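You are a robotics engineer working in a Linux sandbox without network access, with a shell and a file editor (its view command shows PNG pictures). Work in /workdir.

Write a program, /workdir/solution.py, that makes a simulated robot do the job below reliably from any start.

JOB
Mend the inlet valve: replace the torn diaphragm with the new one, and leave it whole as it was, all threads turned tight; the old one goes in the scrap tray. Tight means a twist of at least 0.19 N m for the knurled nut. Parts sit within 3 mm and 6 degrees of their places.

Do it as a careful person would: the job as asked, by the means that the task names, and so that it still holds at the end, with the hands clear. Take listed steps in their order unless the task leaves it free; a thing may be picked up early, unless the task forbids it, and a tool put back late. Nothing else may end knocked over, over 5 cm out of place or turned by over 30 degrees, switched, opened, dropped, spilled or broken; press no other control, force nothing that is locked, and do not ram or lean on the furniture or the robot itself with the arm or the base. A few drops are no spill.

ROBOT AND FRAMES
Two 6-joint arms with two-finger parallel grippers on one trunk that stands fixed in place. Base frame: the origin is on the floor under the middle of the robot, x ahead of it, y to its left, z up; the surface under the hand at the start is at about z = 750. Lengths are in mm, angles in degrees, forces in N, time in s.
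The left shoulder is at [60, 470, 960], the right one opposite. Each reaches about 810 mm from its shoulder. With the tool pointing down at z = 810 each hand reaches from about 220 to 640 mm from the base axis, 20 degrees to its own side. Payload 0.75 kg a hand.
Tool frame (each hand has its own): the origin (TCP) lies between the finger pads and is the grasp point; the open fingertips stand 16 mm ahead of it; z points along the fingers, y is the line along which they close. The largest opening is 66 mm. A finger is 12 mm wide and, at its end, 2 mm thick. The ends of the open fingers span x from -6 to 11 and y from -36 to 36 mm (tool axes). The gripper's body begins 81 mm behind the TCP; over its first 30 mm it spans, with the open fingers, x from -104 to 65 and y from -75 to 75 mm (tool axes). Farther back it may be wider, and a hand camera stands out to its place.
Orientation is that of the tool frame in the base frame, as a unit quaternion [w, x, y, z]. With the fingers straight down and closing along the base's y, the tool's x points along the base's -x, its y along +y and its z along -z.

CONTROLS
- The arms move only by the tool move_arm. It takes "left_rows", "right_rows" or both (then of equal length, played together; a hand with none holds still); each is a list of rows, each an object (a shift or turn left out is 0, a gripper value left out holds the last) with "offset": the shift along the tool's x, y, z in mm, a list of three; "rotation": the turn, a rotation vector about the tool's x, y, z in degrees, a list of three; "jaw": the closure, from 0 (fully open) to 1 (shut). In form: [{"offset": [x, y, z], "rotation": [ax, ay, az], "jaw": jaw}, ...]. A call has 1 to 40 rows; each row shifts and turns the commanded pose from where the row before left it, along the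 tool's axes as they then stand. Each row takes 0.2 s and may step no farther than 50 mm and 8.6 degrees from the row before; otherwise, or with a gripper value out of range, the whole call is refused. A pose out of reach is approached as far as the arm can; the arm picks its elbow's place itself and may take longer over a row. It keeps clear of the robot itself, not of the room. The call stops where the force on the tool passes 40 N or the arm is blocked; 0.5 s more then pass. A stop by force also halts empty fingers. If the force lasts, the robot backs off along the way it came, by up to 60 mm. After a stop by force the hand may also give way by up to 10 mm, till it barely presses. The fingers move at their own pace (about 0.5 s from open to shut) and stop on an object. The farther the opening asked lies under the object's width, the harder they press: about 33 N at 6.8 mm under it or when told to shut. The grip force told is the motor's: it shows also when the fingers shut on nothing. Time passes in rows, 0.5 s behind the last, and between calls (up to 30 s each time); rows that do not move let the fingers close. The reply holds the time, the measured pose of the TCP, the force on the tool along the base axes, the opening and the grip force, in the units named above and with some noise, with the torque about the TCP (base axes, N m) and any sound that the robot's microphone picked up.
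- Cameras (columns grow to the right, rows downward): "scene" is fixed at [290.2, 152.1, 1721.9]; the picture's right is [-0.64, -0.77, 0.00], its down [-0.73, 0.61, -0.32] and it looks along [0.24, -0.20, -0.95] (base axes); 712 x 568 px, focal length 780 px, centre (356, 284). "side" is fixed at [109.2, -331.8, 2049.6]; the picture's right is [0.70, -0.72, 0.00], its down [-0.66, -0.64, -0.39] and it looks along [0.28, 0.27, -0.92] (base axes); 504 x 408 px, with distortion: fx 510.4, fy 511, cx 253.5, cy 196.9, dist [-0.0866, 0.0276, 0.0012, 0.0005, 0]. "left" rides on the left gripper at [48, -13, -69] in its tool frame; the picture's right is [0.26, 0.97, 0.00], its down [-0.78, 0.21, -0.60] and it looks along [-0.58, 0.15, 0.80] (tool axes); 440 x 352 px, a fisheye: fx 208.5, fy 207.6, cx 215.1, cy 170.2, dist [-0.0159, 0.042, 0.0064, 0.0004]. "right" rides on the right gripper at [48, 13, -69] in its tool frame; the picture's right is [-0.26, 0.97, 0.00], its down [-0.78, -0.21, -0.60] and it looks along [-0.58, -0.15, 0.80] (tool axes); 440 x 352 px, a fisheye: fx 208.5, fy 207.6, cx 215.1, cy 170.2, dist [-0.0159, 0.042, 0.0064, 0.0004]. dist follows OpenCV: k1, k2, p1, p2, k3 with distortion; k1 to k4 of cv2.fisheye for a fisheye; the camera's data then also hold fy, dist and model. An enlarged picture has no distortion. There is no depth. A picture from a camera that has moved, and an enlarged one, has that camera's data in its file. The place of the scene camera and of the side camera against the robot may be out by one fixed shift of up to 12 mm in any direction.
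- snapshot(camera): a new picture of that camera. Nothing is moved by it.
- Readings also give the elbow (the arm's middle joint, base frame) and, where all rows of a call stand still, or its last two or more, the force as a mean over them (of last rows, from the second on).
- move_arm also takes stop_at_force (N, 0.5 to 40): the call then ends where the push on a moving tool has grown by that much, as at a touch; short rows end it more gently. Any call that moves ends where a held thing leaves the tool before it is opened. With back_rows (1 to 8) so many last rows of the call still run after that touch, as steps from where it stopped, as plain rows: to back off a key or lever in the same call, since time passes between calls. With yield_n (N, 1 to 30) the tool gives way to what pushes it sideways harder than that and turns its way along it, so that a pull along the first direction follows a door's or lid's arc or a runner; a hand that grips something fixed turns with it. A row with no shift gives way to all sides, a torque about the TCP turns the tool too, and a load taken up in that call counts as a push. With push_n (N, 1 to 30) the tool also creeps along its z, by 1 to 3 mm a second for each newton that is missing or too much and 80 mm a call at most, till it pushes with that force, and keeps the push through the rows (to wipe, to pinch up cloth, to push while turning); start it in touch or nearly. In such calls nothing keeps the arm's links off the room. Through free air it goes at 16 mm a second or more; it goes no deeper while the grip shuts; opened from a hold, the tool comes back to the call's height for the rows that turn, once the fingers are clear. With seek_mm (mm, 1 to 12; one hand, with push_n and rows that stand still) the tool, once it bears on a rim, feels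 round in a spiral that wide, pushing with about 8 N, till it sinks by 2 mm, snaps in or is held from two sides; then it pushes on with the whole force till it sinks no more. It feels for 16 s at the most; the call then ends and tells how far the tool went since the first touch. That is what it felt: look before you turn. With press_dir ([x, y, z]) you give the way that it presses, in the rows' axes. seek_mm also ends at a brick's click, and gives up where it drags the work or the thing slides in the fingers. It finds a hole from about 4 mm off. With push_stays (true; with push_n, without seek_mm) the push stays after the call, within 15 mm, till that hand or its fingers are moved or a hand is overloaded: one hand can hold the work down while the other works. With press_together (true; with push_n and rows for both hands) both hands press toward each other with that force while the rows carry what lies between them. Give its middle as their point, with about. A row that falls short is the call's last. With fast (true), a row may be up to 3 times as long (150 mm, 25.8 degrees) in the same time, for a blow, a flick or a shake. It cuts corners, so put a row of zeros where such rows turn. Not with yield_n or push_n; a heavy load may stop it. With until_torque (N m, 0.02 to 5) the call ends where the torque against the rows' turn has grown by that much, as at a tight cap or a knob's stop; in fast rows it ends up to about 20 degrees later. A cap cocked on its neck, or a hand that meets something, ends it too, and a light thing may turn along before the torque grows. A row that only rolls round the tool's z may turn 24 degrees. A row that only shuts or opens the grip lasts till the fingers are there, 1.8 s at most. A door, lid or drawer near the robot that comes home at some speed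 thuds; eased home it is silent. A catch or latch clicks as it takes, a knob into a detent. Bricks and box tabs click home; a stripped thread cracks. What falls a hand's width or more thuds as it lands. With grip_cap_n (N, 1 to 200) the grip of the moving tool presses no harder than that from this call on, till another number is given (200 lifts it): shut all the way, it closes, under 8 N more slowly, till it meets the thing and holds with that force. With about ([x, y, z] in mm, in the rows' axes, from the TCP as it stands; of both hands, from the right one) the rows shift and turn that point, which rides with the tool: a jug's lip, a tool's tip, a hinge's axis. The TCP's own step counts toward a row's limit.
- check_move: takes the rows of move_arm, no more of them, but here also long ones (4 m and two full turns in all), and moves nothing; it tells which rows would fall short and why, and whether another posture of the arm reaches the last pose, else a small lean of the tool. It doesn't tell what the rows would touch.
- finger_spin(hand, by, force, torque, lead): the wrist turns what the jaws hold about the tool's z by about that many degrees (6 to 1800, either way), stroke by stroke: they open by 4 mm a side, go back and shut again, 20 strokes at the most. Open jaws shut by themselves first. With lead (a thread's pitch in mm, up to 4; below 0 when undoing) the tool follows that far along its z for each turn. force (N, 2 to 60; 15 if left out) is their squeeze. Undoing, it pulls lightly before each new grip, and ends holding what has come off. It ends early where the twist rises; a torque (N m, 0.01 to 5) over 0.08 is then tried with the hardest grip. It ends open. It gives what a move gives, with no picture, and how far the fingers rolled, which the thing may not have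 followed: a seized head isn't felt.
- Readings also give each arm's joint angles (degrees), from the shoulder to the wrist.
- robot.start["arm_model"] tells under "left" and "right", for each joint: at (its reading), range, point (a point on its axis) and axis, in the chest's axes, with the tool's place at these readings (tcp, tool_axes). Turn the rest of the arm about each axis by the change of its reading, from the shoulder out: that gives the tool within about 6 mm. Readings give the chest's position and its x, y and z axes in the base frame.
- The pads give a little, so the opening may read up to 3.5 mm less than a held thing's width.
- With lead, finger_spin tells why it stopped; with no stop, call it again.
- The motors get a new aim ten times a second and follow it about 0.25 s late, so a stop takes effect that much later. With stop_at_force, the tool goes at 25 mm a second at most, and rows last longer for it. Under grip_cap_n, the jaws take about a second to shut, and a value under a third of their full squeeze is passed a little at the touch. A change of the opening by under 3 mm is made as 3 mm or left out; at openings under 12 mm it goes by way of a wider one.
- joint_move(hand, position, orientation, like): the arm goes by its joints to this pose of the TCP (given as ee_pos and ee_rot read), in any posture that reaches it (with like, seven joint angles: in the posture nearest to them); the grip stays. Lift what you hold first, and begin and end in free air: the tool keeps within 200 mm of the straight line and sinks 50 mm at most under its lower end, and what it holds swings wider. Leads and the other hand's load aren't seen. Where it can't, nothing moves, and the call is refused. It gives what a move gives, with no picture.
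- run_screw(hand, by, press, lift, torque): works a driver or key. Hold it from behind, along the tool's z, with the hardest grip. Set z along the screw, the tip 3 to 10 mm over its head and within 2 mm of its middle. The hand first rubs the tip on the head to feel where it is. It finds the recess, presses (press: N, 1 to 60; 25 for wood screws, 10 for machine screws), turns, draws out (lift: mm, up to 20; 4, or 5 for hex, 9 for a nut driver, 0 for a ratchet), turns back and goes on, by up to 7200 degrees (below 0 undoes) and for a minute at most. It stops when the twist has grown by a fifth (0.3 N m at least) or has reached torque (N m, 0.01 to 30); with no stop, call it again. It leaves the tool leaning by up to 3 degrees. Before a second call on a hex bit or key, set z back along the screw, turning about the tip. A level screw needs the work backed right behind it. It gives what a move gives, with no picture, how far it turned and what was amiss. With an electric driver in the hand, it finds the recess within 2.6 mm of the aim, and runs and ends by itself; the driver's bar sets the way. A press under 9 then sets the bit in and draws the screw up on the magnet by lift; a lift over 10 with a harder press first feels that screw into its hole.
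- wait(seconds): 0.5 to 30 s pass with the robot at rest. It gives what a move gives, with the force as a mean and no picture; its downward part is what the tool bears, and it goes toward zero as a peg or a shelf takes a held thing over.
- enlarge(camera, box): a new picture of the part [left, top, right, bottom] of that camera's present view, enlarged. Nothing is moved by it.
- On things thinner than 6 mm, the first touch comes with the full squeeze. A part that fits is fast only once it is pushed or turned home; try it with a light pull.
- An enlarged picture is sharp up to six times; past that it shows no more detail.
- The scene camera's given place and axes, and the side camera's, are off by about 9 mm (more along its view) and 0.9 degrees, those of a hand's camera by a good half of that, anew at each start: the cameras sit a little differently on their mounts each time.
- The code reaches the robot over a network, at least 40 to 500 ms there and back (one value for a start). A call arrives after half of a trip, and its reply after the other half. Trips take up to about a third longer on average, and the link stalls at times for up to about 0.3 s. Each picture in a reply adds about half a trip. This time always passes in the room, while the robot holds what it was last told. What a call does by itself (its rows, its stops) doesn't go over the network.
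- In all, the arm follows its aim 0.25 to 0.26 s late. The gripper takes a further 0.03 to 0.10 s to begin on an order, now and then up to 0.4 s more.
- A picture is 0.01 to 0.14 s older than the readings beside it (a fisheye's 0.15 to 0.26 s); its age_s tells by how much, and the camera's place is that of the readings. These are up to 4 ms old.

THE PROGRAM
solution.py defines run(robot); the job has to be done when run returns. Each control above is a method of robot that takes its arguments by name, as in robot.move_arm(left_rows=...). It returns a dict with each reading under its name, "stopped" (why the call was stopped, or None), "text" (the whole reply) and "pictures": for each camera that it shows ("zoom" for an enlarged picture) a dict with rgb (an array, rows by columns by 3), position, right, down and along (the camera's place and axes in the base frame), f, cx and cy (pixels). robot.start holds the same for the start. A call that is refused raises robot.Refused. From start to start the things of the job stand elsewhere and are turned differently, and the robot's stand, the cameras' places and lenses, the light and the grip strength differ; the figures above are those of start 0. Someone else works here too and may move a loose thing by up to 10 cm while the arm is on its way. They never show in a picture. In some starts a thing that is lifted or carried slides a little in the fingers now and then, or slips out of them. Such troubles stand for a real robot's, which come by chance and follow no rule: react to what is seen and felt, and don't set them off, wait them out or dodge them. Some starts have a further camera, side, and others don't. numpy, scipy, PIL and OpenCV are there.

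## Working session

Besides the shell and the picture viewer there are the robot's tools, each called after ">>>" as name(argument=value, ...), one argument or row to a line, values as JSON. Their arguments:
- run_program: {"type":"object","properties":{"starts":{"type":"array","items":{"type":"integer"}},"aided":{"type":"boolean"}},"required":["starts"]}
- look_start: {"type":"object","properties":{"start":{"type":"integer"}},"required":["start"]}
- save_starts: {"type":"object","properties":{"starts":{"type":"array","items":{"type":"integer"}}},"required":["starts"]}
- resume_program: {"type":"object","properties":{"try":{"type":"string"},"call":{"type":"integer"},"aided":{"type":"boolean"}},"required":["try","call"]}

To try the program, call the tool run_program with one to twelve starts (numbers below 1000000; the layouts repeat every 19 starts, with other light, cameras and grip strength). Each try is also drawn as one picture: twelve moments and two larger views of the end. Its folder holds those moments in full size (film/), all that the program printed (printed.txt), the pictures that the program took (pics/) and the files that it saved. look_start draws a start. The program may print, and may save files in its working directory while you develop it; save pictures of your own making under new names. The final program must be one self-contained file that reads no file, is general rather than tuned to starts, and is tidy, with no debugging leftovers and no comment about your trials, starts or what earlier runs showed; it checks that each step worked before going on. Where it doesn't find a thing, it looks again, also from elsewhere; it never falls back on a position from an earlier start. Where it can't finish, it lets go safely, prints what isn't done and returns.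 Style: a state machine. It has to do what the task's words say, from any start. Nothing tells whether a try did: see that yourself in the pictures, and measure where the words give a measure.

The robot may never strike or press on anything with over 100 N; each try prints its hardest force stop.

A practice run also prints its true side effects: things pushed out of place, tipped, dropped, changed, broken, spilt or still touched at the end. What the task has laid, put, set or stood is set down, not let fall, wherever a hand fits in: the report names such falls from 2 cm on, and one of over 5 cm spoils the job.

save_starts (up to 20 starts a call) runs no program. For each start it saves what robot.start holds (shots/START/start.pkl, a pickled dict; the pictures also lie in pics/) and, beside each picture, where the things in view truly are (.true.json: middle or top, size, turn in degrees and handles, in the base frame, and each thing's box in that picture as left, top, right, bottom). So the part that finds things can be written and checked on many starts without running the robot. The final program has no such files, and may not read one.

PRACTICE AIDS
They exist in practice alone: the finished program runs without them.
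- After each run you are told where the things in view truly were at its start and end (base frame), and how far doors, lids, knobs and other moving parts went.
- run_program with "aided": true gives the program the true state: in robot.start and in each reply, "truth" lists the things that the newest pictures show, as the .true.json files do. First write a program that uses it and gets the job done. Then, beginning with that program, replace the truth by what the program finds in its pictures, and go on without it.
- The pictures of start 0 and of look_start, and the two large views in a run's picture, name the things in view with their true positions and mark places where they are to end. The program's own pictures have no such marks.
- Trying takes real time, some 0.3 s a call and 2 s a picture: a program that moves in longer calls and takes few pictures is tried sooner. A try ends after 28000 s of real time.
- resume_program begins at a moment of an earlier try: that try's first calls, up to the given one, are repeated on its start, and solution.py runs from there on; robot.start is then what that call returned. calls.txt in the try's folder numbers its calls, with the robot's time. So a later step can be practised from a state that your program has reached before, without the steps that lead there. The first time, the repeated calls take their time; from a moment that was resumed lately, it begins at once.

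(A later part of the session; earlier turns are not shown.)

View /tmp/m0.png

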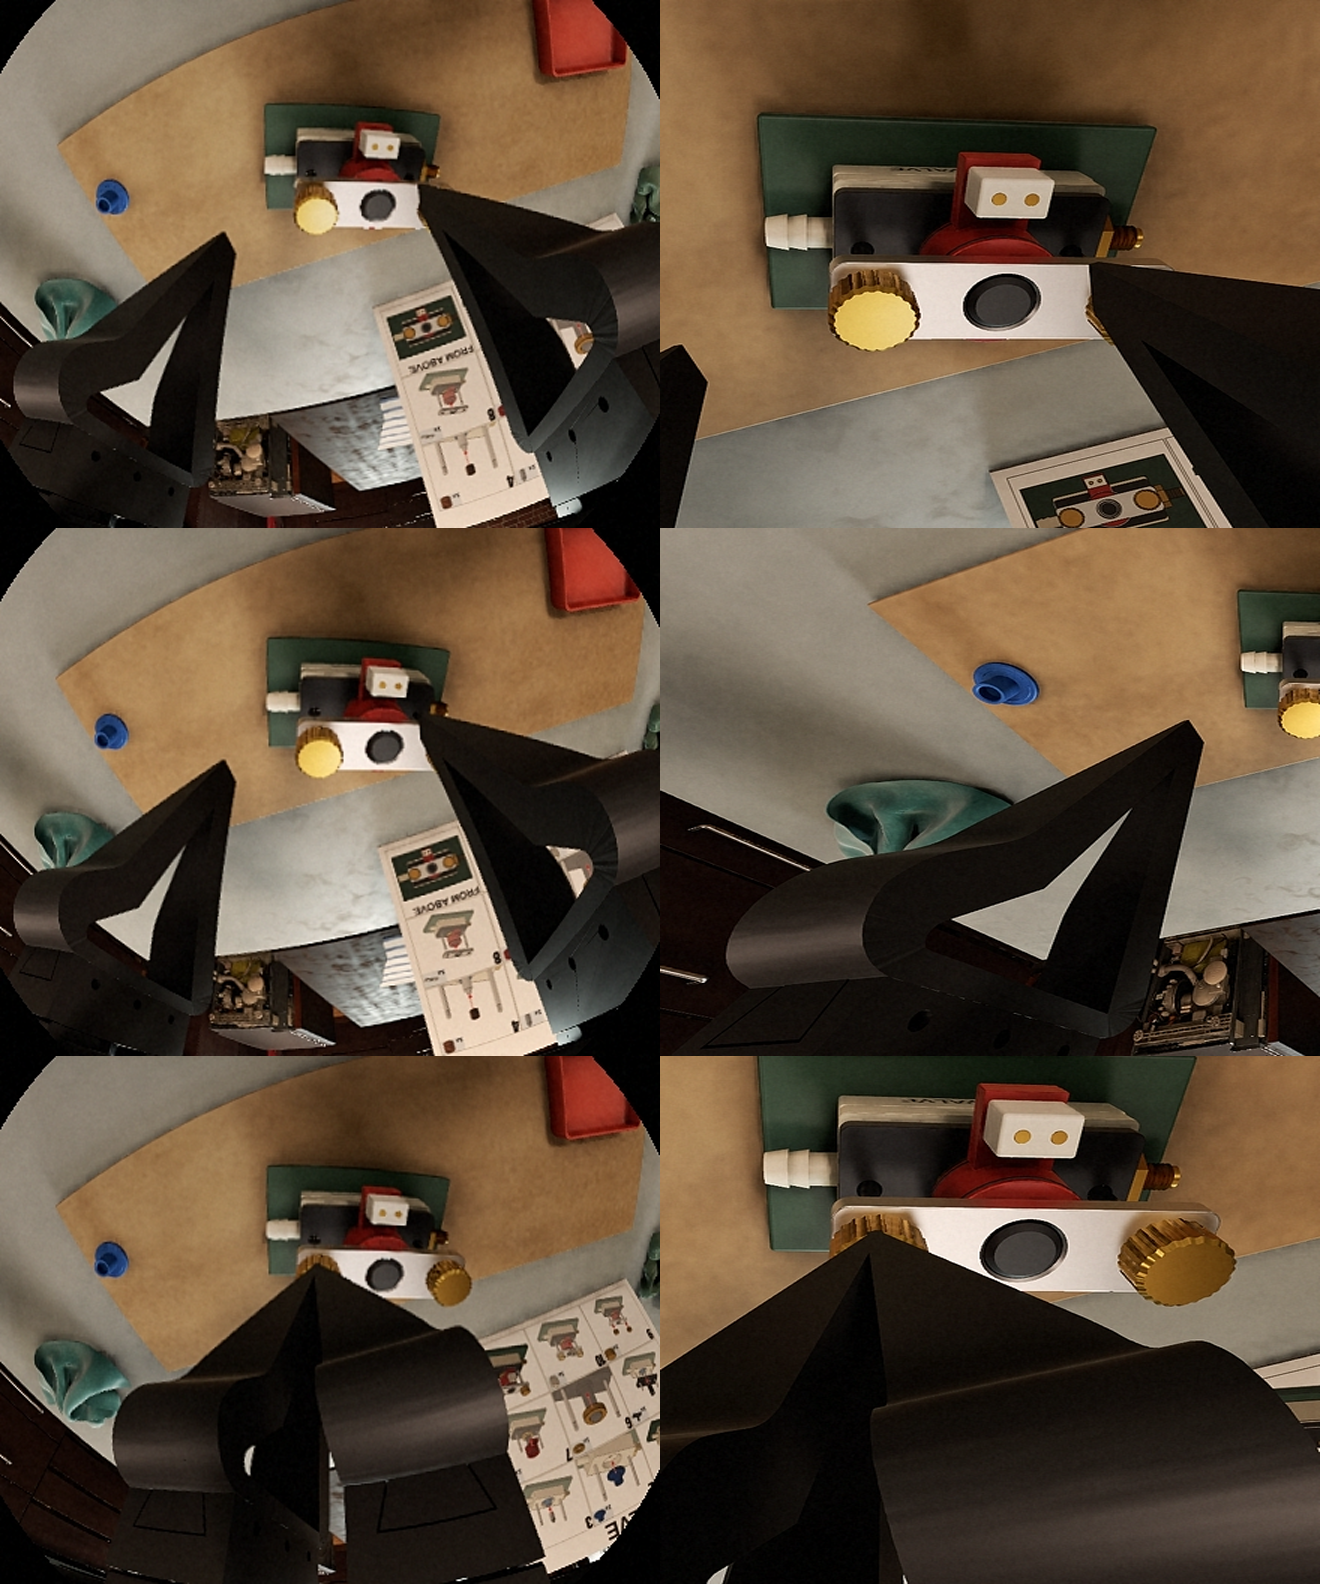

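```bash
mkdir -p /workdir/src /workdir/exp; cd /workdir
cat > solution.py <<'E'
import numpy as np, pickle, time
from scipy.spatial.transform import Rotation as Rot
def pose(r,h):
    q=r[h+'_ee_rot']; return np.array(r[h+'_ee_pos']), Rot.from_quat([q[1],q[2],q[3],q[0]]).as_matrix()
def rows(p0,R0,p1,R1,step=40,ang=8):
    rv=Rot.from_matrix(R0.T@R1).as_rotvec(); n=int(max(1,np.ceil(np.linalg.norm(p1-p0)/step),np.ceil(np.degrees(np.linalg.norm(rv))/ang)))
    out=[];R=R0
    for i in range(n):
        out.append({'offset':(R.T@(p1-p0)/n).tolist(),'rotation':np.degrees(rv/n).tolist()}); R=R@Rot.from_rotvec(rv/n).as_matrix()
    return out
def fish(v):
    th=np.arctan2(np.hypot(v[:,0],v[:,1]),v[:,2]); k=[-0.0159,0.042,0.0064,0.0004]
    d=th*(1+k[0]*th**2+k[1]*th**4+k[2]*th**6)/np.hypot(v[:,0],v[:,1])
    return np.c_[215+208*d*v[:,0],170+208*d*v[:,1]]
def run(robot):
    r=robot.start; h='right'; p,R=pose(r,h); log=[('start',r)]
    c=r['pictures'][h]; Cc=R.T@np.array([c['right'],c['down'],c['along']]).T; tc=R.T@(c['position']-p)
    b=[t for t in r['truth'] if t['name']=='inlet valve body'][0]; V=np.array(b['centre']); a=np.radians(b['yaw'])
    Rv=Rot.from_rotvec([0,0,a]).as_matrix()
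    pts=np.array([[x*80,y*52,-57] for x in(-1,1) for y in(-1,1)]+[[x*52,y*20,62] for x in(-1,1) for y in(-1,1)])@Rv.T+V
    D=np.diag([-1.,1,-1]); rng=np.random.default_rng(1)
    P=[]
    for i in range(22):
        off=np.array([rng.uniform(-90,0),rng.uniform(-70,30),0]); z=rng.uniform(915,980)
        e=[rng.uniform(-15,15),rng.uniform(-25,10),rng.uniform(-50,20)]
        P.append((np.r_[V[:2],z]+off,Rot.from_euler('xyz',e,degrees=True).as_matrix()@D))
    base=(np.r_[V[:2],915]+[-25,-20,0],Rot.from_euler('z',-20,degrees=True).as_matrix()@D)
    for d in ([30,0,30],[-30,0,0],[0,-30,0],[0,30,30],[0,0,-10],[0,0,40]):
        P.append((base[0]+d,base[1]@Rot.from_rotvec(rng.normal(size=3)*0.05).as_matrix())); P.append(base)
    for p1,R1 in P:
        rw=rows(p,R,p1,R1); ck=robot.check_move(right_rows=rw)['text']
        if 'every row' not in ck: print('skip',p1,ck); continue
        t0=time.time()
        r=robot.move_arm(right_rows=rw+[{},{}]); p,R=p1,R1
        t1=time.time()
        pm,Rm=pose(r,h); uv=fish((pts-(pm+Rm@tc))@(Rm@Cc)); lo=np.maximum(uv.min(0)-12,0); hi=np.minimum(uv.max(0)+12,[440,352])
        z=robot.enlarge(camera=h,box=[int(x) for x in np.r_[lo,hi]])
        print(round(t1-t0,2),round(time.time()-t1,2),z['pictures']['zoom']['f'])
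        log.append(((p1,R1),r,z))
    r=robot.move_arm(right_rows=rows(p,R,np.array([400,-380,1000.]),D))
    for j in (0,0.25,0.5,0.75,1):
        r=robot.move_arm(right_rows=[{'jaw':j}]); s=robot.snapshot(camera=h); z=robot.enlarge(camera=h,box=[120,70,320,270]); log.append(('jaw',r,s,z)); print(j,r['right_opening'],r['right_grip_force'])
    pickle.dump(log,open('log.pkl','wb'))
E
```

```text
(no output)
```

>>> run_program(
  starts=[0,4],
  aided=true,
)

```text
start 0: the program ran to its end; ended at 80 s after 112 calls; force stops 0; side effects: none; picture: runs/004_start0/film.png
truly, at the start (base frame, mm): inlet valve body middle [527.0, -127.0, 816.0], turned -110.0 degrees; new diaphragm middle [475.0, -358.0, 770.0], turned -3.0 degrees; valve bonnet middle [527.0, -127.0, 832.0], turned -110.0 degrees; solenoid coil middle [516.0, -123.0, 839.0], turned -110.0 degrees; yoke plate middle [527.0, -127.0, 857.0], turned -110.0 degrees; coil plug middle [494.0, -114.0, 842.0], turned -110.0 degrees; knurled nut middle [540.0, -91.0, 869.0], turned -110.0 degrees; knurled nut middle [514.0, -162.0, 869.0], turned -110.0 degrees; inlet scrap top [448.0, 134.0, 763.0], turned -89.0 degrees; scrap tray middle [448.0, 134.0, 770.0], turned -89.0 degrees; inlet valve parts board middle [510.0, -80.0, 754.0], turned -89.0 degrees
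truly, at the end (base frame, mm): inlet valve body middle [527.0, -127.0, 816.0], turned -110.0 degrees; new diaphragm middle [475.0, -358.0, 770.0], turned -3.0 degrees; valve bonnet middle [527.0, -127.0, 832.0], turned -110.0 degrees; spacer ring middle [527.0, -127.0, 819.0], turned -110.0 degrees; solenoid coil middle [516.0, -123.0, 839.0], turned -110.0 degrees; yoke plate middle [527.0, -127.0, 857.0], turned -110.0 degrees; coil plug middle [494.0, -114.0, 842.0], turned -110.0 degrees; knurled nut middle [540.0, -91.0, 869.0], turned -110.0 degrees; knurled nut middle [514.0, -162.0, 869.0], turned -110.0 degrees; inlet scrap top [448.0, 134.0, 763.0], turned -89.0 degrees; scrap tray middle [448.0, 134.0, 770.0], turned -89.0 degrees; teal napkin middle [620.0, -555.0, 769.0], its own corners [[691.0, -563.0, 752.0], [665.0, -637.0, 751.0], [624.0, -586.0, 799.0], [642.0, -472.0, 751.0]], 26% lying open; inlet valve parts board middle [510.0, -80.0, 754.0], turned -89.0 degrees
1.8 0.76 350.0
skip [ 511.49323344 -156.08008636  950.7235897 ] right hand would fall short: row 4 (row 4: the arm is stretched; short by 8.0 mm and 4.0 degrees; no clear posture reaches the last pose from here; it does with the tool turned by [29.0, -6.0, 0.0] degrees about the base axes)
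1.21 0.76 356.6
1.87 0.63 411.5
1.24 0.78 343.4
1.27 0.59 400.2
1.26 0.59 437.4
1.12 0.75 383.6
1.2 0.62 480.5
1.57 0.62 425.2
1.24 0.65 333.7
1.46 0.64 392.7
1.75 0.72 353.1
skip [ 511.41427966 -108.44797333  957.92309973] right hand would fall short: row 1, 2, 3, 4, 5, 6 (row 1: the arm is stretched; short by 3.0 mm and 3.0 degrees; no clear posture reaches the last pose from here; it does with the tool turned by [25.0, -17.0, -1.0] degrees about the base axes)
1.73 0.67 191.3
1.11 0.72 196.1
1.46 0.56 414.8
skip [ 515.05884551 -133.78648825  967.66783289] right hand would fall short: row 3 (row 3: the arm is stretched; short by 7.0 mm and 2.0 degrees; no clear posture reaches the last pose from here; it does with the tool turned by [24.0, -18.0, 3.0] degrees about the base axes)
1.42 0.75 190.3
1.43 0.64 265.6
1.1 0.65 430.4
1.29 0.76 331.9
1.42 0.61 366.3
1.15 0.59 281.6
1.13 0.58 325.4
1.09 0.58 319.8
1.06 0.79 244.8
1.01 0.57 327.0
1.08 0.57 451.4
1.13 1.07 292.9
1.01 0.53 293.2
0.96 0.7 282.8
0.9 0.85 373.3
0.95 0.56 312.0
0 66.1 0.1
0.25 50.0 0.0
0.5 32.9 0.1
0.75 16.9 0.0
1 0.0 25.5

start 4: the program ran to its end; ended at 76 s after 118 calls; force stops 0; side effects: none; picture: runs/004_start4/film.png
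truly, at the start (base frame, mm): inlet valve body middle [428.0, -96.0, 816.0], turned -89.0 degrees; new diaphragm middle [411.0, -233.0, 770.0], turned -100.0 degrees; valve bonnet middle [428.0, -96.0, 832.0], turned -89.0 degrees; spacer ring middle [428.0, -96.0, 819.0], turned -89.0 degrees; solenoid coil middle [416.0, -96.0, 839.0], turned -89.0 degrees; yoke plate middle [428.0, -96.0, 857.0], turned -89.0 degrees; coil plug middle [393.0, -97.0, 842.0], turned -89.0 degrees; knurled nut middle [427.0, -58.0, 869.0], turned -89.0 degrees; knurled nut middle [429.0, -134.0, 869.0], turned -89.0 degrees; inlet scrap top [435.0, 186.0, 763.0], turned -100.0 degrees; scrap tray middle [435.0, 186.0, 770.0], turned -100.0 degrees; inlet valve parts board middle [456.0, -36.0, 754.0], turned -100.0 degrees
truly, at the end (base frame, mm): inlet valve body middle [428.0, -96.0, 816.0], turned -89.0 degrees; new diaphragm middle [411.0, -233.0, 770.0], turned -100.0 degrees; valve bonnet middle [428.0, -96.0, 832.0], turned -89.0 degrees; spacer ring middle [428.0, -96.0, 819.0], turned -89.0 degrees; solenoid coil middle [416.0, -96.0, 839.0], turned -89.0 degrees; yoke plate middle [428.0, -96.0, 857.0], turned -89.0 degrees; coil plug middle [393.0, -97.0, 842.0], turned -89.0 degrees; knurled nut middle [427.0, -58.0, 869.0], turned -89.0 degrees; knurled nut middle [429.0, -134.0, 869.0], turned -89.0 degrees; inlet scrap top [435.0, 186.0, 763.0], turned -100.0 degrees; scrap tray middle [435.0, 186.0, 770.0], turned -100.0 degrees; inlet valve parts board middle [456.0, -36.0, 754.0], turned -100.0 degrees; teal napkin middle [619.0, -506.0, 769.0], its own corners [[691.0, -514.0, 752.0], [665.0, -587.0, 751.0], [624.0, -536.0, 799.0], [642.0, -422.0, 751.0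]], 26% lying open
1.52 0.68 311.0
1.27 0.56 325.5
1.32 0.93 329.3
1.72 0.65 499.6
1.19 0.63 354.2
1.22 0.7 417.9
1.19 0.55 522.5
1.07 0.56 382.8
1.03 0.68 438.7
1.49 0.59 395.9
1.03 0.54 324.1
1.33 0.73 367.2
1.68 0.53 379.1
1.82 0.72 367.9
1.28 0.53 192.9
1.07 0.59 193.9
1.4 0.66 378.6
1.21 0.48 404.9
1.6 0.59 185.6
1.3 0.74 256.0
1.09 0.6 371.2
1.18 0.54 307.9
1.24 0.72 348.2
1.11 0.54 270.1
1.0 0.56 297.7
0.92 0.55 285.9
0.97 0.55 175.9
0.99 0.48 292.7
1.16 0.51 403.4
1.27 0.85 275.3
0.88 0.53 269.7
0.86 0.69 268.1
0.9 0.84 345.3
0.87 0.53 297.9
0 66.1 0.0
0.25 50.1 0.1
0.5 33.0 0.1
0.75 17.1 0.1
1 0.0 26.0
```

```bash
cd /workdir; for d in $(ls -d runs/* | tail -2); do echo $d; ls $d; done; cut -c1-300 $d/printed.txt | head -12
```

```text
runs/004_start0
calls.txt
film
film.png
log.pkl
pics
printed.txt
solution.py
runs/004_start4
calls.txt
film
film.png
log.pkl
pics
printed.txt
solution.py
1.52 0.68 311.0
1.27 0.56 325.5
1.32 0.93 329.3
1.72 0.65 499.6
1.19 0.63 354.2
1.22 0.7 417.9
1.19 0.55 522.5
1.07 0.56 382.8
1.03 0.68 438.7
1.49 0.59 395.9
1.03 0.54 324.1
1.33 0.73 367.2
```

```bash
cd /workdir; python3 -c "
import cv2,numpy as np,pickle
L=pickle.load(open('runs/004_start4/log.pkl','rb'))
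ims=[e[2]['pictures']['zoom']['rgb'][...,::-1] for e in L[1:] if e[0]!='jaw']
sub=ims[:12]
cv2.imwrite('/tmp/m0.png',np.vstack([np.hstack(sub[r*4:r*4+4]) for r in range(3)]))
ims=[e[3]['pictures']['zoom']['rgb'][...,::-1] for e in L[1:] if e[0]=='jaw']
im2=[np.vstack([e[2]['pictures']['right']['rgb'][...,::-1]]) for e in L[1:] if e[0]=='jaw']
g=lambda x:(255*(x/255.)**0.6).astype(np.uint8)
cv2.imwrite('/tmp/m1.png',g(np.vstack([np.hstack(ims[:4]),np.hstack(im2[:4])])))
"
```

```text
(no output)
```

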